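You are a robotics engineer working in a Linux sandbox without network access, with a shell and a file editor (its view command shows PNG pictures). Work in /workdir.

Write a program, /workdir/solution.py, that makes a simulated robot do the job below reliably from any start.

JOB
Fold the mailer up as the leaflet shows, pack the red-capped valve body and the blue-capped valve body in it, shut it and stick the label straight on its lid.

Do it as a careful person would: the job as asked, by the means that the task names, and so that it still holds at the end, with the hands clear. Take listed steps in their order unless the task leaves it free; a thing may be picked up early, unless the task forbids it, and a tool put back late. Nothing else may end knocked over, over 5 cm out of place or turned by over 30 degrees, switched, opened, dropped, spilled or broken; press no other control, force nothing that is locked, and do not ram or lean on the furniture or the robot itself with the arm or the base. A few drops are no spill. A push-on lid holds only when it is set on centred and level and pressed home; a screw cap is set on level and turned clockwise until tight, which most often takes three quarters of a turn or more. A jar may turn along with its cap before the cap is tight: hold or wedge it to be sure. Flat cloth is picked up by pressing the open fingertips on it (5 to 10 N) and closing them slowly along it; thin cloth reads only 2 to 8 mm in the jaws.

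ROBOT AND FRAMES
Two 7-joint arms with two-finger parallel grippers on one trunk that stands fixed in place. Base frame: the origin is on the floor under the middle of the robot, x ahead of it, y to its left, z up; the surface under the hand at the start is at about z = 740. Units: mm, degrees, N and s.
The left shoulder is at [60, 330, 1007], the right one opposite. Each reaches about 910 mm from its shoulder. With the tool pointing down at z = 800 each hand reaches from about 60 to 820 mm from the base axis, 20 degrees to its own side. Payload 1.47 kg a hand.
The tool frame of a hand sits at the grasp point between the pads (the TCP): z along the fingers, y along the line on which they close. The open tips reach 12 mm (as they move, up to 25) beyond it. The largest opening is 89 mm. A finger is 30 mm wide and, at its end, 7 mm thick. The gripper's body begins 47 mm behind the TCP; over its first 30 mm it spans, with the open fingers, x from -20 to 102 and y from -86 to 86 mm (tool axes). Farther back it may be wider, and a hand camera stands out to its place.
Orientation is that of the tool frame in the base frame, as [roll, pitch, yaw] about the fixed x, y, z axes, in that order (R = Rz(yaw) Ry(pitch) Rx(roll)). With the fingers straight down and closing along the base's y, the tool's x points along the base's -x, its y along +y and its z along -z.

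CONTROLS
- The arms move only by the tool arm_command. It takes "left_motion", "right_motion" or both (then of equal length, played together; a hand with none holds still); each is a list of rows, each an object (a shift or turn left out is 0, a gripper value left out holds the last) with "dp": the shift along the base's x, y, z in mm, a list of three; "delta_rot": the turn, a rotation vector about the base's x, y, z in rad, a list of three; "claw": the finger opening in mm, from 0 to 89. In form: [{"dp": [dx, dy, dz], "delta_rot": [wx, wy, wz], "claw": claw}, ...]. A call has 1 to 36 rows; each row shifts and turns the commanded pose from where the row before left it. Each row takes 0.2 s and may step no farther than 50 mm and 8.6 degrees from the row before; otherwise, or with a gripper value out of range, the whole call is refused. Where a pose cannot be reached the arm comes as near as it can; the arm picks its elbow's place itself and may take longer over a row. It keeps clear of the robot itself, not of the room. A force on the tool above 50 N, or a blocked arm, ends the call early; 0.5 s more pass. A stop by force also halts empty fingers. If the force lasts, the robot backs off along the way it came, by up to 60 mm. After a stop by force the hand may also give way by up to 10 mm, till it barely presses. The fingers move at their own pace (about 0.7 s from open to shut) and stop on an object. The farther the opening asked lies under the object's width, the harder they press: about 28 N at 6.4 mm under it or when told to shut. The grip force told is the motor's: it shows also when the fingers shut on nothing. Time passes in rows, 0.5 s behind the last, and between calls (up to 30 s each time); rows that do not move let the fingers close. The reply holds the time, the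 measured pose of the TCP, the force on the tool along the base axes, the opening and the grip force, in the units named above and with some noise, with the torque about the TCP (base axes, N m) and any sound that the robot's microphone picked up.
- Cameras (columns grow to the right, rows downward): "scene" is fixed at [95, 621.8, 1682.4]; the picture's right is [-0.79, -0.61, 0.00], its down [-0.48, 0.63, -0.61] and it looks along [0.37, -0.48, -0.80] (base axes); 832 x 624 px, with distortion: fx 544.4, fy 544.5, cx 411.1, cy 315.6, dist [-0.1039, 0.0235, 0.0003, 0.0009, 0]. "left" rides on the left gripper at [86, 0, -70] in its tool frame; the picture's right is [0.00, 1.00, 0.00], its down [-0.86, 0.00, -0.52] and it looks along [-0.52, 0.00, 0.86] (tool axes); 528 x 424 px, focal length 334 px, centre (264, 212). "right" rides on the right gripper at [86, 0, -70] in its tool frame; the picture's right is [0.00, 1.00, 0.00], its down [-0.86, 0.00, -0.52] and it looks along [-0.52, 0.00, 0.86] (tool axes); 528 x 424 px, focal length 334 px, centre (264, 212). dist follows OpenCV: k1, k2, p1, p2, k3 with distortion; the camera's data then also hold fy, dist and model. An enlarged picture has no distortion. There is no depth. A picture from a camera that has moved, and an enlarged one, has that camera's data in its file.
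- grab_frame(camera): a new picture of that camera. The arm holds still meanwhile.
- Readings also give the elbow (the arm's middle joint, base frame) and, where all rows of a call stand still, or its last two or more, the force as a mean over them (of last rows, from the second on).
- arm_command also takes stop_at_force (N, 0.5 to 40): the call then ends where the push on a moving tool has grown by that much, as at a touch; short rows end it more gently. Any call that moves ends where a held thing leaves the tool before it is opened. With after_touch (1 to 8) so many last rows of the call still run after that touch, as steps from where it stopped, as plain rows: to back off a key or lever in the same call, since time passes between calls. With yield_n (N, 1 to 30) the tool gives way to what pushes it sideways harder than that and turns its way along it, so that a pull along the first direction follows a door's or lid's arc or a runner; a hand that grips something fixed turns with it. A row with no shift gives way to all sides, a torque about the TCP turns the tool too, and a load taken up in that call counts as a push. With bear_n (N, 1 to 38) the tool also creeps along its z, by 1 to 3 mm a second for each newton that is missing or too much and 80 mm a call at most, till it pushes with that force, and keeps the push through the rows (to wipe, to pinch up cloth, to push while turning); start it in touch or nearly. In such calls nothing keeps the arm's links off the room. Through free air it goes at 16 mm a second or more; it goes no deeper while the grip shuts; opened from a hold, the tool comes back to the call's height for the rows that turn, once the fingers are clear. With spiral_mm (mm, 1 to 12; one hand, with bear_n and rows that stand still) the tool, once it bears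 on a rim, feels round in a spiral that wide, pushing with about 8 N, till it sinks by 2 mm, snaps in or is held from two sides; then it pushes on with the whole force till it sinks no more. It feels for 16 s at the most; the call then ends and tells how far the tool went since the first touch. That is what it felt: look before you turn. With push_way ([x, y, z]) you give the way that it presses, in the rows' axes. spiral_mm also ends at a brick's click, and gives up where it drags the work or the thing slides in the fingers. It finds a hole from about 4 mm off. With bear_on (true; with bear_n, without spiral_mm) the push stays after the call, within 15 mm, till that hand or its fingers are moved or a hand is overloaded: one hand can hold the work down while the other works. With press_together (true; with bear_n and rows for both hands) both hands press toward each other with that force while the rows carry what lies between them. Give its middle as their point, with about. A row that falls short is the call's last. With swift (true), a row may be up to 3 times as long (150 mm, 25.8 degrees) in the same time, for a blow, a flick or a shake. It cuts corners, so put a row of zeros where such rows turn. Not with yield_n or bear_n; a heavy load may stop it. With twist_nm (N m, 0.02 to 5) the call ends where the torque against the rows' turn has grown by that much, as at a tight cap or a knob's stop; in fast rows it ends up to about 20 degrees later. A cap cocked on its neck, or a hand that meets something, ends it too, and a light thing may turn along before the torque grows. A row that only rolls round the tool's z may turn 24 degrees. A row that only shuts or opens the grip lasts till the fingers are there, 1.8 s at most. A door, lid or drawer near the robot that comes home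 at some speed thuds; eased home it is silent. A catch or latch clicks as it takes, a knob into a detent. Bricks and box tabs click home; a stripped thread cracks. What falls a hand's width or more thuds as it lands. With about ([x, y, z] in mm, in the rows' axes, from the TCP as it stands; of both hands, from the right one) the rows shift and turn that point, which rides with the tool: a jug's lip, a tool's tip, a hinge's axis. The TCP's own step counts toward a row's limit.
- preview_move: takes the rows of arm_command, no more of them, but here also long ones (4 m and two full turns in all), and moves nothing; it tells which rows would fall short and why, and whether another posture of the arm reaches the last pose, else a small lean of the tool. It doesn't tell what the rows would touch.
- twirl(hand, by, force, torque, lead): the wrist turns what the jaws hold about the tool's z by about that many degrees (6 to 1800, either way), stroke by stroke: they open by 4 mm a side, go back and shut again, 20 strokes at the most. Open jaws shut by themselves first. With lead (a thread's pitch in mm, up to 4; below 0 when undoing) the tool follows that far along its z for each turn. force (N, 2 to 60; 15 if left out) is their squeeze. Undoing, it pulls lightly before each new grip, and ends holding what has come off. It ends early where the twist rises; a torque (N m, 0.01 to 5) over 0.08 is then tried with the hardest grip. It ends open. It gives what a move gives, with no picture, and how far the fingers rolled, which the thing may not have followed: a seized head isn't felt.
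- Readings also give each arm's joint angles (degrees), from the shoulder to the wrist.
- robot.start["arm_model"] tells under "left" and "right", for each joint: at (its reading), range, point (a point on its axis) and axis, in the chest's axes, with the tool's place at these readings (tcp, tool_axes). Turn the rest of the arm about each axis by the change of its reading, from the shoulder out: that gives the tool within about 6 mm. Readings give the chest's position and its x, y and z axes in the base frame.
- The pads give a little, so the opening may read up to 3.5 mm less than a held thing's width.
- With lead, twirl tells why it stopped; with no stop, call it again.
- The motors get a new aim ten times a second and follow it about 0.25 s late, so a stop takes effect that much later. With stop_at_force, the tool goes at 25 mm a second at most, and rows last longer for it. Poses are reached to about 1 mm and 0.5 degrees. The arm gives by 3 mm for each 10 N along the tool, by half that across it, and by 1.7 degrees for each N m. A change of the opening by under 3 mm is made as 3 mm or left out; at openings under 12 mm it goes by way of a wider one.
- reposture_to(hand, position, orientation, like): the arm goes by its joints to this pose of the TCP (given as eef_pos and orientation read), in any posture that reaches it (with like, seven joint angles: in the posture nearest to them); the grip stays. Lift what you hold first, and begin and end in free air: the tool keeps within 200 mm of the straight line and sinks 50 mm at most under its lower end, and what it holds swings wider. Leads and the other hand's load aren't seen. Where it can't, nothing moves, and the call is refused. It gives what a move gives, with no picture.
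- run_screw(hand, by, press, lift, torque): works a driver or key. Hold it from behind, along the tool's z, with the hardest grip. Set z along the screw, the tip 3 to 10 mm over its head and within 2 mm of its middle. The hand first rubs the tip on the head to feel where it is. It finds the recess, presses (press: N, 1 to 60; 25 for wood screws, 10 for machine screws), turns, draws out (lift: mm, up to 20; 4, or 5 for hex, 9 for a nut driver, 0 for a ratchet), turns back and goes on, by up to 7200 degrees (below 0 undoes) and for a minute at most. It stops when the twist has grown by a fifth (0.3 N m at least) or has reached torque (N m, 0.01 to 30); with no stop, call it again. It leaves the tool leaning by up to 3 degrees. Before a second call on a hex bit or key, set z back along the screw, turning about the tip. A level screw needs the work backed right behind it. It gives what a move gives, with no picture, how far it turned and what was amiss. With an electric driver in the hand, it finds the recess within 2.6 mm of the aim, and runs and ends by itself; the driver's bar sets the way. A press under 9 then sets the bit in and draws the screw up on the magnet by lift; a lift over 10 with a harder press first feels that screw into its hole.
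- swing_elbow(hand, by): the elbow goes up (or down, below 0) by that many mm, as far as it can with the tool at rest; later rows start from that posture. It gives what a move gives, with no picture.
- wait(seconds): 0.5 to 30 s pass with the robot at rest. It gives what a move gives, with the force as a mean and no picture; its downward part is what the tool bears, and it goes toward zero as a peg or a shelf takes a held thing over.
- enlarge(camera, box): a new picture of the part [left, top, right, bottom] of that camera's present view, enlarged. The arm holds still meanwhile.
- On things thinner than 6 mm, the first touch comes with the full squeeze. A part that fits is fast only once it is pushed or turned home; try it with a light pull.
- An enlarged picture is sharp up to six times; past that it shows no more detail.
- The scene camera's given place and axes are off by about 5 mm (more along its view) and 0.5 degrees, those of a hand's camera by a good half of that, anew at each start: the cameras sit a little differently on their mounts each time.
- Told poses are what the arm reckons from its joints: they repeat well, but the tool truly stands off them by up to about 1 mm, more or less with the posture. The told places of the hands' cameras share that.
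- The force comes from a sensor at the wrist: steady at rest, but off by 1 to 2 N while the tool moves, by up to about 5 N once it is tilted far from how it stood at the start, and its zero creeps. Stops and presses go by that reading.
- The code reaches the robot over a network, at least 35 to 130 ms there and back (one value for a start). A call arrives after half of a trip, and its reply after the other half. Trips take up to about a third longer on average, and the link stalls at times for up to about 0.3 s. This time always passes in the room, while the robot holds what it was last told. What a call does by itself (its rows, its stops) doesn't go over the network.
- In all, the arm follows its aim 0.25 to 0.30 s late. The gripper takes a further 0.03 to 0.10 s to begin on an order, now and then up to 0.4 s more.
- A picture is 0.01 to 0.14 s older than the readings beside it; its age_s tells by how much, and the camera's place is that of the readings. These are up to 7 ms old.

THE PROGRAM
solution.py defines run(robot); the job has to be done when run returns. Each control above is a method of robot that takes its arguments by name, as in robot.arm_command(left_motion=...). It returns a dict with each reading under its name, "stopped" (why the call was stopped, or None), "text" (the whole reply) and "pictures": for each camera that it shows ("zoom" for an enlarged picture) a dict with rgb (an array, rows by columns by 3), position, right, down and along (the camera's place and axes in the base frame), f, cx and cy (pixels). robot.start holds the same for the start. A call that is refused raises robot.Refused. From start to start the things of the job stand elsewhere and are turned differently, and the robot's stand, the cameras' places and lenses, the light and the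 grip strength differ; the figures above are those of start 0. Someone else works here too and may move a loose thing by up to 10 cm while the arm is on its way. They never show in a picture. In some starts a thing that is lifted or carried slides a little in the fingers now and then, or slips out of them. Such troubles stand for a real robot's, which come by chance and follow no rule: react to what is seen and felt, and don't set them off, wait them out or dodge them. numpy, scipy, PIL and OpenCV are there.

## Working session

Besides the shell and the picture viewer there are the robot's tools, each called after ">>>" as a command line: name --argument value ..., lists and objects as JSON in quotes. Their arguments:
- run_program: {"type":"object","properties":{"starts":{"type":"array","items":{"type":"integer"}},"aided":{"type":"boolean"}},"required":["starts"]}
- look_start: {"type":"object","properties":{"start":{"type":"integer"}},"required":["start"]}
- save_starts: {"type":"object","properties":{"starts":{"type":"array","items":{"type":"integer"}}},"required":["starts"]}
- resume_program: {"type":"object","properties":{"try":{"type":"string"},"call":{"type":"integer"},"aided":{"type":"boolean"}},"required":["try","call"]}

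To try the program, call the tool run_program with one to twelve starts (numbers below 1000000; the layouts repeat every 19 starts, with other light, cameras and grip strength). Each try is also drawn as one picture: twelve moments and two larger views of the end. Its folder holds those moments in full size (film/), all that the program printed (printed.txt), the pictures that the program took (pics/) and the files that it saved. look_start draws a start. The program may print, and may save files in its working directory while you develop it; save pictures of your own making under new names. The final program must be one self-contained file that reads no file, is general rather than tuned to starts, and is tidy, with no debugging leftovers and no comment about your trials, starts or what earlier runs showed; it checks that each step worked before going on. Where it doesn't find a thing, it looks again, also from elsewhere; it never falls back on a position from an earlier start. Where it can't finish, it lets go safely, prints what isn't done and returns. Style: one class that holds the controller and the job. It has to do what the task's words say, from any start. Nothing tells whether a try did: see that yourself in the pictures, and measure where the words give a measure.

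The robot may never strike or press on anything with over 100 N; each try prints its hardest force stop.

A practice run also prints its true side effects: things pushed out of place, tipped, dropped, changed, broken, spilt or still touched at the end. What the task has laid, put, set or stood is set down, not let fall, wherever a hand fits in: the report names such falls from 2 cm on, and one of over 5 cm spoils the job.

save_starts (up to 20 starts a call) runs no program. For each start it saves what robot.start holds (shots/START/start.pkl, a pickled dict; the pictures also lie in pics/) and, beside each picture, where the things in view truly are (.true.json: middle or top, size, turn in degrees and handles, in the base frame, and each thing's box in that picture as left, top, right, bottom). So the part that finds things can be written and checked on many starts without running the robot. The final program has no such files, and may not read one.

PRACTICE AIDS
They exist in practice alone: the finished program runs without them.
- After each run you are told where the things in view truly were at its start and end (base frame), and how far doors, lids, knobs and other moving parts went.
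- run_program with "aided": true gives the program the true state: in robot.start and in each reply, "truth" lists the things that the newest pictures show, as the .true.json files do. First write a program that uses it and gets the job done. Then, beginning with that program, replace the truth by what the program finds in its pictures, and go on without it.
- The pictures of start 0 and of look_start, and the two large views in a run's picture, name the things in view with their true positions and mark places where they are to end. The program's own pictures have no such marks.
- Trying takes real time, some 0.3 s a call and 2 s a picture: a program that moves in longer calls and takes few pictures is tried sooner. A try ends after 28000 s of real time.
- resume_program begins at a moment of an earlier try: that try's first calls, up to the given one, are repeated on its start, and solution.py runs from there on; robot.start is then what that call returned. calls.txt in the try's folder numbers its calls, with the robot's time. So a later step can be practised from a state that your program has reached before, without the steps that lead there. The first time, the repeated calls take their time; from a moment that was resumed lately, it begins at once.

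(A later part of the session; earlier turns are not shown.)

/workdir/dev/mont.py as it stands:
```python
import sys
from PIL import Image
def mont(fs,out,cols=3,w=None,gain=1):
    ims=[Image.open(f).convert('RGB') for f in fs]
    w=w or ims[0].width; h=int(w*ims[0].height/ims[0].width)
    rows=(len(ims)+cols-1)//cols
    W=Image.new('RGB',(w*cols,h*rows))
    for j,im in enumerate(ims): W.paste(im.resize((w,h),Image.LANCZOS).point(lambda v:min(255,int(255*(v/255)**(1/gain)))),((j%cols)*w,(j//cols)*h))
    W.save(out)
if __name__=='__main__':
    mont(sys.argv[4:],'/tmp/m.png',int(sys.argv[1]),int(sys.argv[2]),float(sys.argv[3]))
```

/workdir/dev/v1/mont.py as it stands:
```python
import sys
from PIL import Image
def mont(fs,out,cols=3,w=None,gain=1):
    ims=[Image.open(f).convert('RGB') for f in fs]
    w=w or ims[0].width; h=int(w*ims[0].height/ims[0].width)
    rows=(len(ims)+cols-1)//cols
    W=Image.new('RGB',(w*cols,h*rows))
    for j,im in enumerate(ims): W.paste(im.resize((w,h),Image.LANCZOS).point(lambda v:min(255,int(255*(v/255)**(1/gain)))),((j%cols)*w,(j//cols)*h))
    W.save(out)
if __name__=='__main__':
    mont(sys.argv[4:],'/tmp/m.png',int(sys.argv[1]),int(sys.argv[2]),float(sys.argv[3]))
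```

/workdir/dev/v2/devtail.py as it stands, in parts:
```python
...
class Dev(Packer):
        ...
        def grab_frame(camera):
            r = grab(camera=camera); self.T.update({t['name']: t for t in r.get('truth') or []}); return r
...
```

View /workdir/runs/111_start1042/film.png

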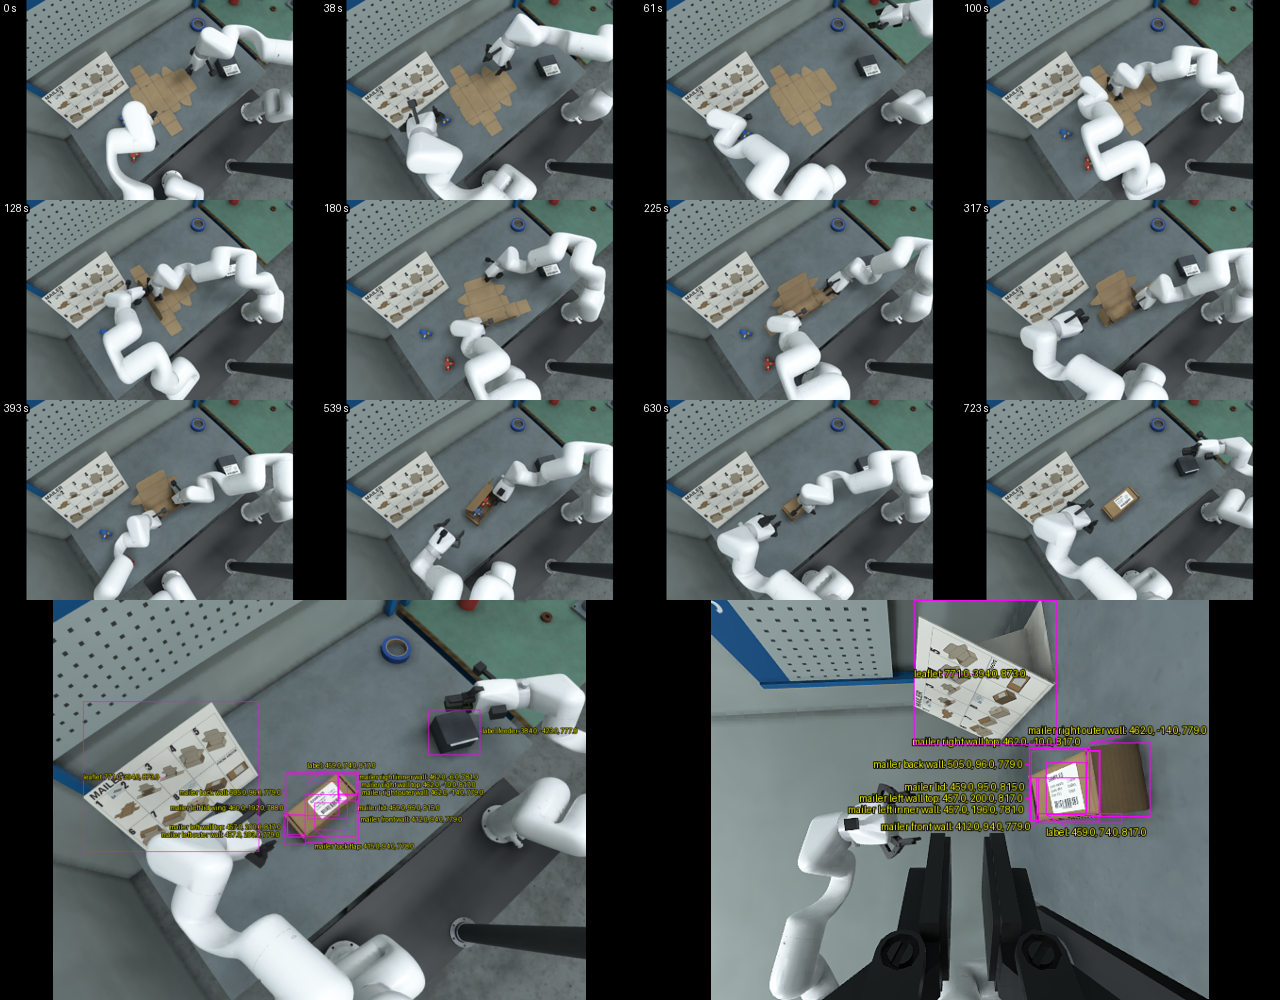

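```bash
cd /workdir && cat dev/fold.py | sed -n 1,175p
```

```text
    # ---------------------------------------------------------------- holding the mailer

    def press(self, hand, force):
        """Hold the card down under the fingertips."""
        p, r = self.aim[hand]
        home = unit(vec(60, -330 * SIDE[hand], p[2]) - p)
        way = unit(.3 * home + .6 * r[:, 2] - .4 * Z)
        self.move({hand: [STILL] * 7}, bear_n=force, push_way=way.tolist(), bear_on=True)

    def wall_grip(self, hand, angle=90, width=0, pitch=0):
        """The waypoint of a hand on the front wall, with the floor pitched up about the back crease."""
        s, span = SIDE[hand], 2 * CREASE + min(pitch / 20, 3)
        tilt = turn(X, 90 - angle - pitch)
        hinge = vec(60 * s, CREASE - span * cos(pitch), 1.4 + span * sin(pitch))
        return self.tool(hinge + tilt @ (self.depth[hand] * Z), tilt @ vec(-s * sin(30), 0, -cos(30)), -s * X, width)

    def corner_grip(self, hand, angle=90, width=0):
        """The waypoint of a hand on the front wall that leans out of the lid's way."""
        s, tilt = SIDE[hand], turn(X, 90 - angle)
        point = vec(48 * s, -CREASE, 1.4) + tilt @ ((9 + self.depth[hand]) * Z)
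        return self.tool(point, tilt @ vec(-s * sin(42), 0, -cos(42)), s * X, width)

    def take_wall(self, hand, view, grip, later):
        """Pinch the front wall, which stands only part way up until a hand or a side keeps it upright."""
        angle, width = 90, 44
        if not self.held and (self.shape is REAR or self.shape is SLACK):
            stands = slant(view, self.at['mailer'], FRONT_PANELS[:1], -CREASE, range(-90, -29, 2))
            angle, width = np.interp(stands, (30, 52), (50, 80)), 72
        over = grip(hand, angle, width)
        far = 150 if self.shape is AJAR else 70  # The hand has to come down outside a folded wing.
        self.travel(hand, [shifted(backed(over, far), 25 * Z), over, *later])
        self.move({hand: [over] + [grip(hand, angle, 20)] * 3}, step=25)
        self.move({hand: [grip(hand, angle)] * 3})
        if not self.closes(hand, 6) or self.width(hand) < 1.5:
            raise Trouble('the front wall is not in the fingers')
        self.held[hand] = 1.5
        self.depth[hand] += (self.pose(hand)[0] - self.aim[hand][0])[2] / sin(angle)
        self.move({hand: grip(hand)}, swing=4)
        if self.shape is SLACK:
            self.shape = STANDING

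    def let_go(self, hand):
        self.held.pop(hand, None)
        here = *self.aim[hand], min(self.width(hand) + 27, OPEN)
        if here[0][2] < TABLE + 250:
            self.move({hand: [backed(here, 4)] * 3 + [shifted(backed(here, 70), 30 * Z)]}, step=30, roughly=True)
        self.withdraw(hand)

    def release(self):
        for hand in list(self.held):
            self.let_go(hand)

    def slide(self, hand, way):
        """Take the mailer along a route by its front wall."""
        if (way != self.at['mailer']).any():
            self.move({hand: [self.carried(self.aim[hand], pose) for pose in way[[7, -1]]]}, step=14, swing=4)
            self.lay(way[-1])

    def steady(self, hand, stage, grip, later=list):
        """Have the other hand hold the mailer at a place for this stage, and give this hand's view of it."""
        holder = OTHER[hand]
        if hand not in self.held:
            self.withdraw(hand)
        view = None if holder in self.held else self.locate(holder)
        way = self.route(stage, self.shape, self.at['mailer'], self.loose)
        if view:
            self.depth[holder] = 44
            self.take_wall(holder, view, grip, [self.carried(grip(holder), pose) for pose in way[3::4]] +
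                           [self.carried(waypoint, way[-1]) for waypoint in later()])
        if hand in self.held:
            self.let_go(hand)
        self.slide(holder, way)
        view = self.locate(hand)
        if np.linalg.norm(self.aim[holder][0] - grip(holder)[0]) > 20:
            raise Trouble('the mailer has moved in the fingers')
        return view

    # ---------------------------------------------------------------- the front and back walls

    def lifting_pad(self, style, angle, radius, lean, width=44, off=1.5):
        """The waypoint that puts one pad's end behind the front wall, when that stands at an angle."""
        _, u, camera, _ = style
        point = u, -CREASE - radius * cos(angle) - off * sin(angle), 1.4 + radius * sin(angle) - off * cos(angle)
        return self.tool(point, (0, sin(lean), -cos(lean)), camera * X, width, camera)

    def lifting_plans(self, style):
        """The main waypoints of the hand that lifts the front wall and of the one that holds the floor."""
        hand, u, _, lean = style
        start = self.lifting_pad(style, 0, 85, 4.5, off=-6)
        hold = self.tool((u, -2, 14), (0, -sin(lean), -cos(lean)), Y, OPEN)
        return {hand: [shifted(start, self.axes @ vec(100 * SIDE[hand], -40, 160)), start,
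                       self.lifting_pad(style, 0, 92, 46), self.lifting_pad(style, 100, 62, 46)],
                OTHER[hand]: [shifted(hold, self.axes @ vec(-70 * SIDE[hand], 20, 130)), hold]}

    def lifting_style(self):
        """The lifting hand, its u, its camera's side and the holder's lean that suit the arms best."""
        styles = [(h, SIDE[h] * u, -SIDE[h] * camera, lean) for lean in (17, 25) for h in HANDS
                  for u, camera in ((32, 1), (-32, 1), (32, -1), (70, 1), (-70, 1), (70, -1))]
        return max(styles, key=lambda s: min(self.ease(self.lifting_plans(s)), 4) - s[3] / 4 - abs(s[1]) / 15)

    def front_wall(self):
        if self.shape is BLANK:
            self.crease_front()
        if slant(self.locate('left'), self.at['mailer'], FRONT_PANELS, -CREASE, range(-100, 1, 2)) < 40:
            self.shape = BLANK
            raise Trouble('the front wall does not stay up')

    def crease_front(self):
        """Lift the front wall by its edge and crease it, while the other hand holds the floor."""
        def pad(*place, **options):
            return self.lifting_pad(style, *place, **options)

        self.make_room()
        self.withdraw(*HANDS)
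        style, before = self.lifting_style(), self.at['mailer']
        hand, holder, plans = style[0], OTHER[style[0]], self.lifting_plans(style)
        for h in plans:
            self.travel(h, plans[h])
        self.move({hand: shifted(plans[hand][1], 50 * Z), holder: shifted(plans[holder][1], 60 * Z)})
        self.wait(1)
        if not self.matches(*map(self.view, HANDS)) or np.abs(self.at['mailer'] - before).max() > 8:
            self.withdraw(*HANDS)
            self.find(holder, 'mailer')
            self.lay(self.at['mailer'])
            raise Trouble('the mailer has moved')
        self.move({holder: self.lifting_plans(style)[holder][1]})
        self.press(holder, 29)
        brace = np.clip(6 - self.force(holder) @ self.axes[:, 1], 0, 7) * .7  # against the lifting hand's push
        self.move({holder: shifted((*self.aim[holder], None), -brace * self.axes[:, 1])},
                  step=1, bear_n=31, push_way=[0, 0, -1], bear_on=True)
        level = self.start_crease(style)
        self.wait(2)
        self.move({hand: [pad(27, 88, 28), pad(12, 92, 42)]}, step=10)
        self.move({hand: [shifted(pad(0, radius, 46, off=-5.5), level * Z) for radius in (92, 62)]}, step=12)
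        sweep = [pad(a, 62, 46, np.interp(a, (28, 58), (44, 14))) for a in np.linspace(16, 104, 12)]
        self.move({hand: sweep}, step=14)
        self.wait(4)
        self.shape = REAR
        self.move({hand: sweep[-2:6:-1] + [backed(sweep[7], 60)]}, step=20)
        self.move({holder: self.lifted(holder, 40)}, step=6)
        self.withdraw(*HANDS)

    def start_crease(self, style):
        """Press a pad on the front wall's edge and raise it by friction. Gives the bench's level as felt."""
        def edge(angle, radius=74, off=1.5):
            return self.lifting_pad(style, angle, radius, 4.5 + .6 * angle, off=off)

        def inward(angle):
            return self.axes @ vec(0, cos(angle), -sin(angle))

        hand, start, near = style[0], edge(0, 85, -6), edge(0, 77)
        for _ in range(4):
            self.move({hand: [shifted(start, 25 * Z), start]}, step=20)
            touched = self.move({hand: shifted(start, -9 * Z)}, step=2, stop_at_force=2)
            level = self.pose(hand)[0][2] if touched else start[0][2] - 5.6
            self.move({hand: [(vec(*p[:2], level), r, None) for p, r, _ in (start, near)]}, step=3)
            self.move({hand: [STILL] * 7}, bear_n=10, push_way=inward(10).tolist())
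            for a, b in (0, 10), (10, 21), (21, 32):
                way, p = inward((a + b) / 2), self.pose(hand)[0]
                if (p - edge(a)[0]) @ way > 8:
                    break
                offset = p - edge(a)[0] + ((self.aim[hand][0] - p) @ way) * way
                arc = [shifted(edge(c), offset) for c in np.linspace(a, b, 5)[1:]]
                self.move({hand: arc}, bear_n=12, push_way=way.tolist())
            else:
                if self.force(hand) @ way < -6:
                    return level - start[0][2] + 6
            self.move({hand: shifted(start, 40 * Z)}, step=20)
        raise Trouble('the front wall does not lift')

    def back_wall(self):
        """Pin the far end and turn the floor over about the back crease, so that the back wall stays up."""
        def pitched(pitch):
            return self.wall_grip('left', np.interp(pitch, (0, 20, 90, 130), (88, 78, 25, 0)), 0, pitch)
```

```bash
cd /workdir && sed -n 74,112p runs/111_start1042/calls.txt | cut -c1-200; ls runs/111_start1042/pics | head -50 | tr '\n' ' '; cat dev/rs; cat dev/ps; cat dev/b
```

```text
74 117.1 s wait
75 119.0 s arm_command
76 120.7 s arm_command
77 123.7 s arm_command
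78 128.2 s wait
79 130.1 s arm_command
80 131.9 s arm_command
81 133.9 s arm_command
82 136.1 s arm_command
83 140.3 s arm_command
84 143.2 s reposture_to
85 144.6 s arm_command
86 144.7 s grab_frame
87 146.9 s arm_command
88 148.8 s arm_command
89 149.6 s reposture_to
90 150.6 s arm_command
91 150.7 s grab_frame
92 152.3 s arm_command
93 154.7 s reposture_to
94 156.7 s arm_command
95 158.7 s arm_command
96 160.1 s arm_command
97 161.9 s arm_command
98 167.5 s arm_command
99 171.1 s reposture_to
100 171.9 s arm_command
101 172.0 s grab_frame
102 172.1 s preview_move
103 173.2 s arm_command
104 175.3 s reposture_to
105 177.0 s arm_command
106 178.2 s arm_command
107 180.2 s arm_command
108 186.2 s arm_command
109 190.8 s wait
110 192.4 s arm_command
111 194.8 s arm_command
112 197.1 s arm_command
000_left.json 000_left.png 000_right.json 000_right.png 000_scene.json 000_scene.png 004_left.json 004_left.png 009_right.json 009_right.png 013_left.json 013_left.png 018_left.json 018_left.png 022_left.json 022_left.png 026_right.json 026_right.png 031_right.json 031_right.png 036_right.json 036_right.png 041_left.json 041_left.png 043_left.json 043_left.png 051_left.json 051_left.png 057_left.json 057_left.png 059_left.json 059_left.png 067_left.json 067_left.png 077_left.json 077_left.png 078_right.json 078_right.png 108_left.json 108_left.png 113_left.json 113_left.png 126_right.json 126_right.png 144_right.json 144_right.png 149_right.json 149_right.png 165_right.json 165_right.png #!/bin/bash
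# rs run start first last [extra.py]: builds solution.py to resume at a step, prints the call number
cd /workdir; d=runs/$1_start$2
t=$(awk -v k=$3 '$2=="####"&&$3==k{print $1; exit}' $d/log.txt)
awk -v t=$t '$4=="wait" && $2>t-0.6 && $2<t+0.6{print "resume at call", $1-1}' $d/calls.txt | tail -1
python3 - <<P
s=open('$d/state$3.pkl','rb').read()
x=open('dev/$5').read() if '$5' else ''
open('dev/e8.py','w').write('\n\nSTATE=%r\n%s\n\ndef run(robot):\n    b = Dev(robot); b.verbose = "${V:-}".split(); b.go($3, $4, STATE)\n'%(s,x))
P
dev/b e8.py
#!/bin/bash
# steps $2..$3 of start $1 in the newest run (or run $4)
cd /workdir/runs; n=${4:-$(ls | tail -1 | cut -d_ -f1)}; awk -v a=$2 -v b=${3:-$2} '$2=="####"{k=$3} k>=a&&k<=b' ${n}_start$1/log.txt | cut -c1-${W:-125} | head -${N:-110}
#!/bin/bash
cd /workdir; dev/mk head.py vision.py arms.py see.py fold.py lid.py label.py devtail.py const.py $1
```

```bash
cd /workdir && cat dev/arms.py
```

```text
class Packer:
    """The controller of both arms, and the job."""

    def __init__(self, robot):
        self.robot = robot
        self.model = robot.start['arm_model']
        self.now = robot.start                              # the newest readings
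        self.heard = ''                                     # the replies since the last tab clicked home
        self.aim = {h: self.relaxed(h) for h in HANDS}      # each hand's commanded position and axes
        self.held = {}                                      # the opening under which a hand has lost what it holds
        self.depth = dict.fromkeys(HANDS, 44.0)             # how high on the front wall each hand has it
        self.mount = {h: np.zeros(6) for h in HANDS}        # each camera's offset on its mount
        self.bench = {}                                     # the bench's colour in each camera
        self.edge = None                                    # the x of the bench's front edge
        self.at = {}                                        # the poses of the things found
        self.origin = self.axes = None                      # the mailer's frame
        self.shape = BLANK                                  # how the mailer looks now
        self.loose = list(VALVES)                           # the valves still to be packed
        self.slew = None                                    # the right hand's angle to the label, while it has that

    # ---------------------------------------------------------------- moving

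    def pose(self, hand):
        return (vec(*self.now[hand + '_eef_pos']),
                Rotation.from_euler('xyz', self.now[hand + '_orientation'], degrees=True).as_matrix())

    def force(self, hand):
        return vec(*self.now[hand + '_wrist_force'])

    def width(self, hand):
        return self.now[hand + '_width']

    def relaxed(self, hand):
        """The commanded pose, reckoned from the measured one and the arm's give."""
        p, r = self.pose(hand)
        f = r.T @ self.force(hand)
        if np.linalg.norm(f) < 2:
            return p, r
        give = Rotation.from_rotvec(-math.radians(1.7) * vec(*self.now[hand + '_moment']))
        return p - r @ (f * vec(.15, .15, .3)), give.as_matrix() @ r

    @staticmethod
    def rows(knots):
        return [{'dp': (q - p).tolist(), 'delta_rot': rotation(r, s).tolist(),
                 **({} if width is None else {'claw': float(width)})}
                for (p, r, _), (q, s, width) in zip(knots, knots[1:])]

    def subdivide(self, paths, step, swing):
        """The hands' paths from their aims on, cut into equally many rows of at most step mm and swing degrees."""
        knots = {h: [(*self.aim[h], None)] for h in paths}
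        for i in range(max(map(len, paths.values()))):
            legs = {}
            for h, path in paths.items():
                (p0, r0, _), (p, r, width) = knots[h][-1], path[min(i, len(path) - 1)]
                legs[h] = p0, r0, 0 * p0 if p is None else p - p0, 0 * p0 if r is None else rotation(r0, r), width
            n = max(1, *(math.ceil(max(np.linalg.norm(d) / step, np.degrees(np.linalg.norm(w)) / swing) - 1e-6)
                         for _, _, d, w, _ in legs.values()))
            for h, (p0, r0, d, w, width) in legs.items():
                knots[h] += [(p0 + d * k, Rotation.from_rotvec(w * k).as_matrix() @ r0, width)
                             for k in np.arange(1, n + 1) / n]
        return knots

    def move(self, paths, step=45, swing=8, roughly=False, **options):
        """Play each hand's waypoints (roughly: skip those out of reach). Tells whether a wanted touch ended it."""
        paths = {h: p if isinstance(p, list) else [p] for h, p in paths.items()}
        for h in paths:
            p, r = self.relaxed(h)
            if np.linalg.norm(p - self.aim[h][0]) > 4 or np.linalg.norm(rotation(self.aim[h][1], r)) > .06:
                self.aim[h] = p, r
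        knots = self.subdivide(paths, step, swing)
        count = max(map(len, knots.values())) - 1
        for first in range(0, count, 36):
            motions = {h + '_motion': self.rows(k[first:first + 37]) for h, k in knots.items()}
            self.now = self.robot.arm_command(**motions, **options)
            self.heard += self.now['text']
            cut = re.search(r'row (\d+).*(left the tool|short by)', self.now['text'])
            if cut or self.now['stopped']:
                self.aim = {h: self.relaxed(h) for h in HANDS}
                break
        else:
            self.aim.update({h: self.relaxed(h) if options else knots[h][-1][:2] for h in paths})
        if any(self.width(h) < least for h, least in self.held.items()):
            raise Trouble('the grip is lost')
        if cut and re.search(r'left the tool|short by [0-5]\.\d mm and [0-2]\.', self.now['text']):
            # Card that slides off a pad, or a row that only nearly gets there, ends a call too. Play the rest.
            rest = {h: k[first + int(cut[1]) + (cut[2] == 'short by'):] for h, k in knots.items()}
            return all(rest.values()) and self.move(rest, min(step + 1, 49), min(swing + .1, 8.5), roughly, **options)
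        if cut and not roughly:
            raise Trouble('an arm does not reach')
        if cut and any(path[1:] for path in paths.values()):
            return self.move({h: path[1:] or path for h, path in paths.items()}, step, swing, roughly)
        if self.now['stopped'] and 'as was asked' not in self.now['text']:
            raise Trouble('a hand meets something')
        return bool(self.now['stopped'])

    def wait(self, seconds):
        self.now = self.robot.wait(seconds=seconds)

    def closes(self, hand, width):
        """Give the fingers time to bend the card between them. Tells whether they get under this opening."""
        for _ in range(4):
            if self.width(hand) >= width:
                self.move({hand: [STILL] * 4})
        return self.width(hand) < width

    def reaches(self, hand, waypoints):
        """Whether the arm can follow these waypoints from its present posture."""
        rows = self.rows([(p, r, None) for p, r, *_ in (self.aim[hand], *waypoints)])
        return 'short by' not in self.robot.preview_move(**{hand + '_motion': rows})['text']

    @staticmethod
    def stretch(hand, p, r):
        """The way from the shoulder to the wrist, with the tool at this pose."""
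        return p - 247 * r[:, 2] - vec(60, -330 * SIDE[hand], 1007)

    def in_reach(self, hand, p, r):
        """A position, drawn in toward the shoulder if the arm would be stretched there."""
        stretch = self.stretch(hand, p, r)
        return p - unit(stretch * (1, 1, 0)) * 1.2 * max(0, np.linalg.norm(stretch) - 660)

    def lifted(self, hand, height):
        """The hand's aim, raised to at least this height over the bench."""
        p, r = self.aim[hand]
        p = vec(*p[:2], max(p[2], TABLE + height))
        return self.in_reach(hand, p, r) if height > 200 else p, r, None

    def withdraw(self, *hands):
        """Raise these hands and take them out to their own sides."""
        paths = {}
        for h in hands:
            p, r, _ = up = self.lifted(h, 320)
            aside = vec(np.clip(p[0], 400, 450), -SIDE[h] * max(300, -SIDE[h] * p[1]), p[2])
            paths[h] = [self.lifted(h, 190), up, (aside, r, None)]
        self.move(paths, roughly=True)

    def travel(self, hand, poses):
        """Go through free air to the first pose, in a posture that suits the ones after it."""
        p, r, _ = poses[0]
        over = self.in_reach(hand, vec(*p[:2], max(p[2], TABLE + 320)), r)
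        q = self.posture(hand, [(over, r)] + poses)[1][0]
        if self.aim[hand][0][2] < TABLE + 315:
            self.move({hand: [self.lifted(hand, 190), self.lifted(hand, 320)]}, roughly=True)
        higher = self.lifted(hand, 390)
        aside = vec(430, -260 * SIDE[hand], higher[0][2]), frame(-Z, X), vec(25, 0, 0, 120, 0, 60, 25)
        for detour in None, higher, (over + 70 * Z, r, q), aside:
            if detour:
                self.swing(hand, *detour)
            if self.swing(hand, over, r, q):
                self.move({hand: poses[0]}, roughly=True)
                return
        raise Trouble(f'the {hand} arm finds no way')

    def swing(self, hand, p, r, q):
        """Go by the joints to a pose, in a posture like q. Tells whether the robot found a way."""
        like = self.now[hand + '_joint angles'] if q is None else q.tolist()
        orientation = Rotation.from_matrix(r).as_euler('xyz', degrees=True).tolist()
        try:
            self.now = self.robot.reposture_to(hand=hand, position=p.tolist(), orientation=orientation, like=like)
        except self.robot.Refused:
            return False
        self.aim[hand] = self.relaxed(hand) if self.now['stopped'] else (p, r)
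        return not self.now['stopped']

    # ---------------------------------------------------------------- choosing postures

    def kinematics(self, hand, q):
        """Tool position, tool axes, Jacobian and joint places at the joint angles q."""
        m = self.model[hand]
        r, t, points, axes = np.eye(3), vec(*self.now['chest position']), [], []
        steps = Rotation.from_rotvec(np.array(m['axis']) * np.radians(q - m['at'])[:, None]).as_matrix()
        for point, axis, step in zip(np.array(m['point']), m['axis'], steps):
            points.append(r @ point + t)
            axes.append(r @ axis)
            t = t + r @ (point - step @ point)
            r = r @ step
        p, points, axes = r @ m['tcp'] + t, np.array(points), np.array(axes)
        return p, r @ np.array(m['tool_axes']).T, np.vstack([np.cross(axes, p - points).T / 300, axes.T]), points

    def solve(self, hand, q, p, r, rounds):
        """Joint angles near q that reach a pose and keep off the limits, and the error left in mm."""
        low, high = np.array(self.model[hand]['range']).T
        for i in range(rounds):
            at, axes, jacobian, _ = self.kinematics(hand, q)
            error = np.r_[(p - at) / 300, rotation(axes, r)]
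            inverse = jacobian.T @ np.linalg.inv(jacobian @ jacobian.T + 2e-3 * np.eye(6))
            strain = q * vec(0, 0, 1, 0, .3, 0, 0) + 60 * ((2 * q - low - high) / (high - low)) ** 9
            pull = -.15 * strain * (i < rounds - 5)
            dq = np.degrees(inverse @ error) + pull - inverse @ jacobian @ pull
            q = np.clip(q + dq / max(1, np.abs(dq).max() / 25), low, high)
        return q, 300 * np.linalg.norm(error)

    def posture(self, hand, poses):
        """A score and the joint angles for the freest way in which the arm can follow these poses."""
        low, high = np.array(self.model[hand]['range']).T
        now, options = vec(*self.now[hand + '_joint angles']), []
        for q in [now] + [vec(30, 20, 0, 110, bend, 60, roll) for bend in (-60, 60) for roll in (-130, 0, 130)]:
            path, miss = [], 0
            for pose in poses:
                q, error = self.solve(hand, q, *pose[:2], 12 if path else 30)
                path.append(q)
                miss = max(miss, error)
            room = min(25, np.minimum(path - low, high - path).min())
            elbow = min(self.kinematics(hand, angles)[3][3, 2] for angles in path)
            awkward = max(0, TABLE + 400 - elbow) / 3 + np.abs(path[0] - now).max() / 60 + 15 * (path[0][5] < 0)
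            options.append((room - 3 * miss - awkward, path))
        return max(options, key=lambda option: option[0])

    def gap(self, left, right):
        """The least distance between the two arms' links at these joint angles."""
        links = []
        for hand, q in zip(HANDS, (left, right)):
            p, r, _, joints = self.kinematics(hand, q)
            knots = [joints[0], joints[3], joints[5], p - 247 * r[:, 2], p - 150 * r[:, 2]]
            links.append(np.vstack([np.linspace(a, b, 8) for a, b in zip(knots, knots[1:])]))
        return np.linalg.norm(links[0][:, None] - links[1], axis=2).min()

    def ease(self, plans):
        """How freely both arms can follow their lists of poses side by side."""
        (a, left), (b, right) = (self.posture(h, plans[h]) for h in HANDS)
        return min(a, b, (min(self.gap(p, q) for p in left[1:] for q in right[1:]) - 140) / 2)

    # ---------------------------------------------------------------- the mailer's frame

    def lay(self, pose):
        """Take a pose as the mailer's."""
        self.at['mailer'] = vec(*pose[:2], wrap(pose[2], -90))
        self.origin, self.axes = vec(*pose[:2], TABLE), turn(Z, pose[2])

    def place(self, u, v, z):
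        return self.origin + self.axes @ vec(u, v, z)

    def local(self, p):
        return self.axes.T @ (p - self.origin)

    def carried(self, waypoint, pose):
        """A waypoint on the mailer, when that has come to another pose."""
        r = turn(Z, pose[2]) @ self.axes.T
        return vec(*pose[:2], TABLE) + r @ (waypoint[0] - self.origin), r @ waypoint[1], None

    def tool(self, point, along, camera, width=0.0, pad=0):
        """The waypoint that puts the fingertips' middle, or the end of pad -1 or 1, at a point of this frame."""
        r = self.axes @ frame(along, camera)
        return self.place(*point) - r @ vec(0, pad * width / 2, reach(width) - 1.5 * abs(pad)), r, width
```

```bash
cd /workdir && cat > solution.py <<'E'
def run(robot):
    print(robot.start['text'][:900])
    robot.grab_frame(camera='scene')
    robot.grab_frame(camera='left')
    robot.grab_frame(camera='right')
E
```

```text
(no output)
```

>>> resume_program --try "111_start1042" --call 81

```text
start 1042: the program ran to its end; ended at 134 s after 3 calls; force stops 1, the hardest at 50 N; side effects: fo box is still touched; picture: runs/112_start1042/film.png
truly, at the start (base frame, mm): mailer middle [519.0, 95.0, 741.0], turned 173.0 degrees; red-capped valve body middle [316.0, 402.0, 767.0], turned -33.0 degrees; mailer inside top [519.0, 91.0, 743.0], turned 173.0 degrees; blue-capped valve body middle [519.0, 336.0, 767.0], turned -143.0 degrees; label middle [340.0, -405.0, 815.0], turned -113.0 degrees; mailer tuck flap middle [490.0, -149.0, 741.0], turned to -0.0 degrees (shut 90.0, open 0.0); mailer lid middle [500.0, -71.0, 741.0], turned to -0.0 degrees (shut 90.0, open 0.0); mailer right lid wing middle [377.0, -54.0, 741.0], turned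 to 0.0 degrees (shut 90.0, open 0.0); mailer back wall middle [509.0, 11.0, 741.0], turned to -0.0 degrees (shut 90.0, open 0.0); mailer right back ear middle [385.0, 28.0, 741.0], turned to 0.0 degrees (shut 90.0, open 0.0); mailer left lid wing middle [623.0, -84.0, 741.0], turned to 0.0 degrees (shut 90.0, open 0.0); mailer left back ear middle [634.0, -2.0, 741.0], turned to 0.0 degrees (shut 90.0, open 0.0); mailer right front ear middle [405.0, 191.0, 741.0], turned to -0.0 degrees (shut 90.0, open 0.0); mailer right outer wall middle [374.0, 112.0, 741.0], turned to -0.0 degrees (shut 90.0, open 0.0); mailer right wall top middle [334.0, 117.0, 741.0], turned to 0.0 degrees (shut 90.0, open 0.0); label feeder middle [384.0, -423.0, 777.0], turned -113.0 degrees
truly, at the end (base frame, mm): mailer middle [520.0, 97.0, 741.0], turned 175.0 degrees; mailer inside top [520.0, 93.0, 743.0], turned 175.0 degrees; blue-capped valve body middle [523.0, 479.0, 767.0], turned -143.0 degrees; label middle [340.0, -405.0, 815.0], turned -113.0 degrees; mailer front wall middle [527.0, 167.0, 769.0], turned to 48.4 degrees (shut 90.0, open 0.0); mailer back wall middle [512.0, 13.0, 741.0], turned to -0.0 degrees (shut 90.0, open 0.0); mailer left outer wall middle [665.0, 83.0, 742.0], turned to 0.2 degrees (shut 90.0, open 0.0); mailer left front ear middle [651.0, 155.0, 768.0], turned to 0.0 degrees (shut 90.0, open 0.0); mailer left back ear middle [637.0, 3.0, 742.0], turned to 0.1 degrees (shut 90.0, open 0.0); mailer left wall top middle [706.0, 79.0, 742.0], turned to -0.1 degrees (shut 90.0, open 0.0); mailer right front ear middle [402.0, 178.0, 768.0], turned to 0.0 degrees (shut 90.0, open 0.0); mailer lid middle [504.0, -69.0, 742.0], turned to 0.0 degrees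 (shut 90.0, open 0.0); mailer right outer wall middle [375.0, 110.0, 742.0], turned to 0.1 degrees (shut 90.0, open 0.0); mailer right back ear middle [387.0, 27.0, 742.0], turned to 0.0 degrees (shut 90.0, open 0.0); mailer left inner wall middle [746.0, 75.0, 742.0], turned to -0.1 degrees (shut 90.0, open 0.0); mailer right wall top middle [334.0, 114.0, 742.0], turned to -0.1 degrees (shut 90.0, open 0.0)
truly, parts that move: mailer tuck flap turns from 90 (shut) to 0 (open) degrees: -0 at the start, -0 to -0 on the way, -0 at the end; mailer lid turns from 90 (shut) to 0 (open) degrees: -0 at the start, -0 to -0 on the way, 0 at the end; mailer right lid wing turns from 90 (shut) to 0 (open) degrees: 0 at the start, 0 to 0 on the way, 0 at the end; mailer back wall turns from 90 (shut) to 0 (open) degrees: -0 at the start, -0 to -0 on the way, -0 at the end; mailer right back ear turns from 90 (shut) to 0 (open) degrees: 0 at the start, 0 to 0 on the way, 0 at the end; mailer left lid wing turns from 90 (shut) to 0 (open) degrees: 0 at the start, 0 to 0 on the way, -0 at the end; mailer left back ear turns from 90 (shut) to 0 (open) degrees: 0 at the start, 0 to 0.1 on the way, 0.1 at the end; mailer right front ear turns from 90 (shut) to 0 (open) degrees: -0 at the start, -0 to -0 on the way, 0 at the end
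t: 133.9
left_eef_pos: [449.6, 299.1, 1059.9]
left_orientation: [133.8, 0.7, -7.0]
left_wrist_force: [-0.2, 0.4, -0.3]
left_moment: [-0.05, 0.0, 0.01]
left_width: 40.8
left_gripper_force: 0.1
left_joint angles: [-26.1, -6.2, 5.8, 116.0, 40.3, 95.0, -32.7]
left_elbow: [80.0, 334.0, 1304.0]
right_eef_pos: [550.3, 94.6, 759.0]
right_orientation: [-179.8, 17.2, -96.5]
right_wrist_force: [0.1, 0.1, 3.2]
right_moment: [-0.12, 0.13, 0.01]
right_width: 89.2
right_gripper_force: 0.1
right_joint angles: [36.0, 42.8, 3.0, 95.3, 19.6, 31.1, 118.6]
right_elbow: [249.9, -188.1, 1186.1]
left joints allow a turn about the tool's z of: [140.0, -210.0]
chest position: [-0.0, 0.1, 1006.9]
chest axes: [[1.0, 0.0001, 0.0], [-0.0001, 1.0, 0.0], [0.0, 0.0, 1.0]]
stops so far: 1, the hardest at 50 N
```

>>> resume_program --try "111_start1042" --call 80

```text
start 1042: the program ran to its end; ended at 132 s after 3 calls; force stops 1, the hardest at 50 N; side effects: fo box is still touched; picture: runs/113_start1042/film.png
truly, at the start (base frame, mm): mailer middle [519.0, 95.0, 741.0], turned 173.0 degrees; red-capped valve body middle [316.0, 402.0, 767.0], turned -33.0 degrees; mailer inside top [519.0, 91.0, 743.0], turned 173.0 degrees; blue-capped valve body middle [519.0, 336.0, 767.0], turned -143.0 degrees; label middle [340.0, -405.0, 815.0], turned -113.0 degrees; mailer tuck flap middle [490.0, -149.0, 741.0], turned to -0.0 degrees (shut 90.0, open 0.0); mailer lid middle [500.0, -71.0, 741.0], turned to -0.0 degrees (shut 90.0, open 0.0); mailer right lid wing middle [377.0, -54.0, 741.0], turned to 0.0 degrees (shut 90.0, open 0.0); mailer back wall middle [509.0, 11.0, 741.0], turned to -0.0 degrees (shut 90.0, open 0.0); mailer right back ear middle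 [385.0, 28.0, 741.0], turned to 0.0 degrees (shut 90.0, open 0.0); mailer left lid wing middle [623.0, -84.0, 741.0], turned to 0.0 degrees (shut 90.0, open 0.0); mailer left back ear middle [634.0, -2.0, 741.0], turned to 0.0 degrees (shut 90.0, open 0.0); mailer right front ear middle [405.0, 191.0, 741.0], turned to -0.0 degrees (shut 90.0, open 0.0); mailer right outer wall middle [374.0, 112.0, 741.0], turned to -0.0 degrees (shut 90.0, open 0.0); mailer right wall top middle [334.0, 117.0, 741.0], turned to 0.0 degrees (shut 90.0, open 0.0); label feeder middle [384.0, -423.0, 777.0], turned -113.0 degrees
truly, at the end (base frame, mm): mailer middle [520.0, 97.0, 741.0], turned 175.0 degrees; red-capped valve body middle [295.0, 461.0, 767.0], turned -33.0 degrees; mailer inside top [520.0, 93.0, 743.0], turned 175.0 degrees; blue-capped valve body middle [523.0, 479.0, 767.0], turned -143.0 degrees; label middle [340.0, -405.0, 815.0], turned -113.0 degrees; mailer front wall middle [527.0, 168.0, 769.0], turned to 48.4 degrees (shut 90.0, open 0.0); mailer back wall middle [512.0, 13.0, 741.0], turned to -0.0 degrees (shut 90.0, open 0.0); mailer left outer wall middle [665.0, 83.0, 742.0], turned to 0.2 degrees (shut 90.0, open 0.0); mailer left front ear middle [652.0, 155.0, 768.0], turned to 0.0 degrees (shut 90.0, open 0.0); mailer left back ear middle [637.0, 3.0, 742.0], turned to 0.1 degrees (shut 90.0, open 0.0); mailer left wall top middle [706.0, 79.0, 742.0], turned to -0.1 degrees (shut 90.0, open 0.0); mailer right front ear middle [402.0, 179.0, 768.0], turned to 0.0 degrees (shut 90.0, open 0.0); mailer lid middle [504.0, -69.0, 742.0], turned to 0.0 degrees (shut 90.0, open 0.0); mailer right outer wall middle [375.0, 111.0, 742.0], turned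 to 0.2 degrees (shut 90.0, open 0.0); mailer right back ear middle [387.0, 27.0, 742.0], turned to 0.0 degrees (shut 90.0, open 0.0); mailer left lid wing middle [628.0, -79.0, 742.0], turned to -0.0 degrees (shut 90.0, open 0.0)
truly, parts that move: mailer tuck flap turns from 90 (shut) to 0 (open) degrees: -0 at the start, -0 to -0 on the way, -0 at the end; mailer lid turns from 90 (shut) to 0 (open) degrees: -0 at the start, -0 to -0 on the way, 0 at the end; mailer right lid wing turns from 90 (shut) to 0 (open) degrees: 0 at the start, 0 to 0 on the way, 0 at the end; mailer back wall turns from 90 (shut) to 0 (open) degrees: -0 at the start, -0 to -0 on the way, -0 at the end; mailer right back ear turns from 90 (shut) to 0 (open) degrees: 0 at the start, 0 to 0 on the way, 0 at the end; mailer left lid wing turns from 90 (shut) to 0 (open) degrees: 0 at the start, 0 to 0 on the way, -0 at the end; mailer left back ear turns from 90 (shut) to 0 (open) degrees: 0 at the start, 0 to 0.1 on the way, 0.1 at the end; mailer right front ear turns from 90 (shut) to 0 (open) degrees: -0 at the start, -0 to -0 on the way, 0 at the end
t: 131.9
left_eef_pos: [565.5, 230.9, 907.8]
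left_orientation: [133.9, 0.9, -7.2]
left_wrist_force: [-0.4, 0.1, 0.0]
left_moment: [-0.01, -0.04, 0.02]
left_width: 40.8
left_gripper_force: 0.1
left_joint angles: [-17.8, 20.9, 12.8, 108.0, 42.8, 70.7, -33.9]
left_elbow: [209.0, 366.0, 1262.0]
right_eef_pos: [550.2, 94.8, 758.9]
right_orientation: [-179.8, 17.2, -96.5]
right_wrist_force: [0.0, 0.5, 3.1]
right_moment: [-0.08, 0.07, -0.03]
right_width: 89.2
right_gripper_force: 0.2
right_joint angles: [36.1, 42.8, 3.0, 95.3, 19.6, 31.0, 118.7]
right_elbow: [249.9, -188.1, 1186.1]
left joints allow a turn about the tool's z of: [210.0, -210.0]
chest position: [-0.0, 0.1, 1006.9]
chest axes: [[1.0, 0.0, 0.0], [0.0, 1.0, 0.0], [0.0, 0.0, 1.0]]
stops so far: 1, the hardest at 50 N
```

>>> resume_program --try "111_start1042" --call 79

```text
start 1042: the program ran to its end; ended at 130 s after 3 calls; force stops 1, the hardest at 50 N; side effects: fo box is still touched; fo box front is still touched; picture: runs/114_start1042/film.png
truly, at the start (base frame, mm): mailer middle [519.0, 95.0, 741.0], turned 173.0 degrees; red-capped valve body middle [316.0, 402.0, 767.0], turned -33.0 degrees; mailer inside top [519.0, 91.0, 743.0], turned 173.0 degrees; blue-capped valve body middle [519.0, 336.0, 767.0], turned -143.0 degrees; label middle [340.0, -405.0, 815.0], turned -113.0 degrees; mailer tuck flap middle [490.0, -149.0, 741.0], turned to -0.0 degrees (shut 90.0, open 0.0); mailer lid middle [500.0, -71.0, 741.0], turned to -0.0 degrees (shut 90.0, open 0.0); mailer right lid wing middle [377.0, -54.0, 741.0], turned to 0.0 degrees (shut 90.0, open 0.0); mailer back wall middle [509.0, 11.0, 741.0], turned to -0.0 degrees (shut 90.0, open 0.0); mailer right back ear middle [385.0, 28.0, 741.0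], turned to 0.0 degrees (shut 90.0, open 0.0); mailer left lid wing middle [623.0, -84.0, 741.0], turned to 0.0 degrees (shut 90.0, open 0.0); mailer left back ear middle [634.0, -2.0, 741.0], turned to 0.0 degrees (shut 90.0, open 0.0); mailer right front ear middle [405.0, 191.0, 741.0], turned to -0.0 degrees (shut 90.0, open 0.0); mailer right outer wall middle [374.0, 112.0, 741.0], turned to -0.0 degrees (shut 90.0, open 0.0); mailer right wall top middle [334.0, 117.0, 741.0], turned to 0.0 degrees (shut 90.0, open 0.0); label feeder middle [384.0, -423.0, 777.0], turned -113.0 degrees
truly, at the end (base frame, mm): mailer middle [520.0, 97.0, 741.0], turned 175.0 degrees; red-capped valve body middle [295.0, 461.0, 767.0], turned -33.0 degrees; mailer inside top [520.0, 93.0, 743.0], turned 175.0 degrees; blue-capped valve body middle [523.0, 479.0, 767.0], turned -143.0 degrees; label middle [340.0, -405.0, 815.0], turned -113.0 degrees; mailer front wall middle [526.0, 163.0, 773.0], turned to 58.1 degrees (shut 90.0, open 0.0); mailer back wall middle [512.0, 13.0, 741.0], turned to -0.0 degrees (shut 90.0, open 0.0); mailer left front ear middle [651.0, 150.0, 772.0], turned to 0.0 degrees (shut 90.0, open 0.0); mailer left outer wall middle [665.0, 83.0, 742.0], turned to 0.2 degrees (shut 90.0, open 0.0); mailer left back ear middle [637.0, 3.0, 742.0], turned to 0.1 degrees (shut 90.0, open 0.0); mailer left wall top middle [706.0, 79.0, 742.0], turned to -0.1 degrees (shut 90.0, open 0.0); mailer right front ear middle [402.0, 174.0, 772.0], turned to 0.0 degrees (shut 90.0, open 0.0); mailer lid middle [504.0, -69.0, 742.0], turned to 0.0 degrees (shut 90.0, open 0.0); mailer right outer wall middle [375.0, 111.0, 742.0], turned to 0.2 degrees (shut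 90.0, open 0.0); mailer right back ear middle [387.0, 27.0, 742.0], turned to 0.0 degrees (shut 90.0, open 0.0); mailer left lid wing middle [628.0, -79.0, 742.0], turned to -0.0 degrees (shut 90.0, open 0.0)
truly, parts that move: mailer tuck flap turns from 90 (shut) to 0 (open) degrees: -0 at the start, -0 to -0 on the way, -0 at the end; mailer lid turns from 90 (shut) to 0 (open) degrees: -0 at the start, -0 to -0 on the way, 0 at the end; mailer right lid wing turns from 90 (shut) to 0 (open) degrees: 0 at the start, 0 to 0 on the way, 0 at the end; mailer back wall turns from 90 (shut) to 0 (open) degrees: -0 at the start, -0 to -0 on the way, -0 at the end; mailer right back ear turns from 90 (shut) to 0 (open) degrees: 0 at the start, 0 to 0 on the way, 0 at the end; mailer left lid wing turns from 90 (shut) to 0 (open) degrees: 0 at the start, 0 to 0 on the way, -0 at the end; mailer left back ear turns from 90 (shut) to 0 (open) degrees: 0 at the start, 0 to 0.1 on the way, 0.1 at the end; mailer right front ear turns from 90 (shut) to 0 (open) degrees: -0 at the start, -0 to -0 on the way, 0 at the end
t: 130.1
left_eef_pos: [559.0, 181.9, 829.6]
left_orientation: [134.0, 0.9, -7.2]
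left_wrist_force: [-0.5, 0.1, 0.0]
left_moment: [0.0, -0.05, 0.05]
left_width: 14.0
left_gripper_force: 0.1
left_joint angles: [-13.6, 27.7, 15.3, 112.5, 46.9, 58.4, -38.2]
left_elbow: [239.0, 359.0, 1243.0]
right_eef_pos: [550.2, 95.1, 758.9]
right_orientation: [-179.7, 17.1, -96.3]
right_wrist_force: [-0.8, -0.4, 4.2]
right_moment: [-0.12, 0.13, 0.05]
right_width: 89.2
right_gripper_force: 0.3
right_joint angles: [36.2, 42.8, 2.9, 95.2, 19.5, 31.1, 118.7]
right_elbow: [249.9, -188.1, 1186.1]
left joints allow a turn about the tool's z of: [200.0, -220.0]
chest position: [0.1, 0.1, 1006.9]
chest axes: [[1.0, 0.0001, -0.0001], [-0.0001, 1.0, 0.0001], [0.0001, -0.0001, 1.0]]
stops so far: 1, the hardest at 50 N
stopped in row 7 (right hand): the force on the tool passed its limit at 50 N (the readings are fr
```

```bash
cd /workdir && tail -3 runs/114_start1042/printed.txt | cut -c1-600; python3 dev/mont.py 3 420 1.3 runs/114_start1042/pics/*_scene.png runs/114_start1042/pics/*_left.png runs/114_start1042/pics/*_right.png; ls runs/114_start1042/pics; ls runs/*/log.txt | tail -30 | tr '\n' ' '
```

```text
chest axes: [[1.0, 0.0001, -0.0001], [-0.0001, 1.0, 0.0001], [0.0001, -0.0001, 1.0]]
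stops so far: 1, the hardest at 50 N
stopped in row 7 (right hand): the force on the tool passed its limit at 50 N (the readings are fr
101_scene.json
101_scene.png
102_left.json
102_left.png
103_right.json
103_right.png
runs/087_start58/log.txt runs/087_start59/log.txt runs/087_start60/log.txt runs/087_start61/log.txt runs/089_start1012/log.txt runs/089_start1015/log.txt runs/089_start1021/log.txt runs/090_start1015/log.txt runs/091_start1015/log.txt runs/092_start1015/log.txt runs/093_start1015/log.txt runs/094_start1021/log.txt runs/095_start1012/log.txt runs/095_start1015/log.txt runs/095_start1020/log.txt runs/095_start1021/log.txt runs/095_start41/log.txt runs/097_start1027/log.txt runs/098_start1027/log.txt runs/099_start1027/log.txt runs/100_start1027/log.txt runs/101_start1027/log.txt runs/102_start1027/log.txt runs/103_start1027/log.txt runs/104_start1027/log.txt runs/105_start1027/log.txt runs/106_start1027/log.txt runs/107_start1020/log.txt runs/108_start1020/log.txt runs/109_start1027/log.txt 
```

>>> resume_program --try "111_start1042" --call 78

```text
start 1042: the program ran to its end; ended at 128 s after 3 calls; force stops 0; side effects: fo box is still touched; fo box front is still touched; picture: runs/115_start1042/film.png
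truly, at the start (base frame, mm): mailer middle [519.0, 95.0, 741.0], turned 173.0 degrees; red-capped valve body middle [316.0, 402.0, 767.0], turned -33.0 degrees; mailer inside top [519.0, 91.0, 743.0], turned 173.0 degrees; blue-capped valve body middle [519.0, 336.0, 767.0], turned -143.0 degrees; label middle [340.0, -405.0, 815.0], turned -113.0 degrees; mailer tuck flap middle [490.0, -149.0, 741.0], turned to -0.0 degrees (shut 90.0, open 0.0); mailer lid middle [500.0, -71.0, 741.0], turned to -0.0 degrees (shut 90.0, open 0.0); mailer right lid wing middle [377.0, -54.0, 741.0], turned to 0.0 degrees (shut 90.0, open 0.0); mailer back wall middle [509.0, 11.0, 741.0], turned to -0.0 degrees (shut 90.0, open 0.0); mailer right back ear middle [385.0, 28.0, 741.0], turned to 0.0 degrees (shut 90.0, open 0.0); mailer left lid wing middle [623.0, -84.0, 741.0], turned to 0.0 degrees (shut 90.0, open 0.0); mailer left back ear middle [634.0, -2.0, 741.0], turned to 0.0 degrees (shut 90.0, open 0.0); mailer right front ear middle [405.0, 191.0, 741.0], turned to -0.0 degrees (shut 90.0, open 0.0); mailer right outer wall middle [374.0, 112.0, 741.0], turned to -0.0 degrees (shut 90.0, open 0.0); mailer right wall top middle [334.0, 117.0, 741.0], turned to 0.0 degrees (shut 90.0, open 0.0); label feeder middle [384.0, -423.0, 777.0], turned -113.0 degrees
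truly, at the end (base frame, mm): mailer middle [520.0, 95.0, 741.0], turned 173.0 degrees; mailer inside top [520.0, 91.0, 743.0], turned 173.0 degrees; blue-capped valve body middle [523.0, 479.0, 767.0], turned -143.0 degrees; label middle [340.0, -405.0, 815.0], turned -113.0 degrees; mailer front wall middle [525.0, 133.0, 778.0], turned to 103.6 degrees (shut 90.0, open 0.0); mailer back wall middle [510.0, 12.0, 741.0], turned to 0.0 degrees (shut 90.0, open 0.0); mailer left front ear middle [649.0, 118.0, 776.0], turned to 0.0 degrees (shut 90.0, open 0.0); mailer left outer wall middle [665.0, 78.0, 741.0], turned to 0.0 degrees (shut 90.0, open 0.0); mailer left back ear middle [635.0, -1.0, 742.0], turned to 0.0 degrees (shut 90.0, open 0.0); mailer left wall top middle [706.0, 73.0, 742.0], turned to -0.0 degrees (shut 90.0, open 0.0); mailer right front ear middle [400.0, 148.0, 776.0], turned to 0.0 degrees (shut 90.0, open 0.0); mailer lid middle [500.0, -70.0, 742.0], turned to -0.0 degrees (shut 90.0, open 0.0); mailer right back ear middle [386.0, 28.0, 742.0], turned to 0.0 degrees (shut 90.0, open 0.0); mailer right outer wall middle [375.0, 113.0, 741.0], turned to 0.0 degrees (shut 90.0, open 0.0); mailer left lid wing middle [624.0, -83.0, 742.0], turned to 0.0 degrees (shut 90.0, open 0.0); mailer left inner wall middle [745.0, 68.0, 742.0], turned to -0.0 degrees (shut 90.0, open 0.0)
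truly, parts that move: mailer tuck flap turns from 90 (shut) to 0 (open) degrees: -0 at the start, -0 to -0 on the way, -0 at the end; mailer lid turns from 90 (shut) to 0 (open) degrees: -0 at the start, -0 to -0 on the way, -0 at the end; mailer right lid wing turns from 90 (shut) to 0 (open) degrees: 0 at the start, 0 to 0 on the way, 0 at the end; mailer back wall turns from 90 (shut) to 0 (open) degrees: -0 at the start, -0 to -0 on the way, 0 at the end; mailer right back ear turns from 90 (shut) to 0 (open) degrees: 0 at the start, 0 to 0 on the way, 0 at the end; mailer left lid wing turns from 90 (shut) to 0 (open) degrees: 0 at the start, 0 to 0 on the way, 0 at the end; mailer left back ear turns from 90 (shut) to 0 (open) degrees: 0 at the start, 0 to 0 on the way, 0 at the end; mailer right front ear turns from 90 (shut) to 0 (open) degrees: -0 at the start, -0 to -0 on the way, 0 at the end
t: 128.2
left_eef_pos: [557.0, 137.1, 825.3]
left_orientation: [134.2, 0.1, -6.9]
left_wrist_force: [0.3, 3.5, -0.7]
left_mean force: [0.29, 3.72, -0.85]
left_moment: [0.03, -0.03, 0.04]
left_width: 14.3
left_gripper_force: 1.4
left_joint angles: [-10.0, 28.0, 17.6, 113.6, 49.7, 53.2, -36.8]
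left_elbow: [242.1, 346.0, 1242.1]
right_eef_pos: [550.5, 90.7, 757.9]
right_orientation: [-179.7, 17.0, -96.7]
right_wrist_force: [-5.8, -7.7, 31.7]
right_mean force: [-5.81, -7.55, 31.64]
right_still pressing with: 31
right_moment: [-0.48, 0.52, 0.01]
right_width: 89.7
right_gripper_force: 1.5
right_joint angles: [35.9, 42.7, 2.9, 95.7, 19.5, 30.9, 118.6]
right_elbow: [251.1, -189.0, 1187.0]
chest position: [-0.6, -0.3, 1006.9]
chest axes: [[1.0, 0.0, 0.0007], [0.0, 1.0, 0.0002], [-0.0007, -0.0002, 1.0]]
```

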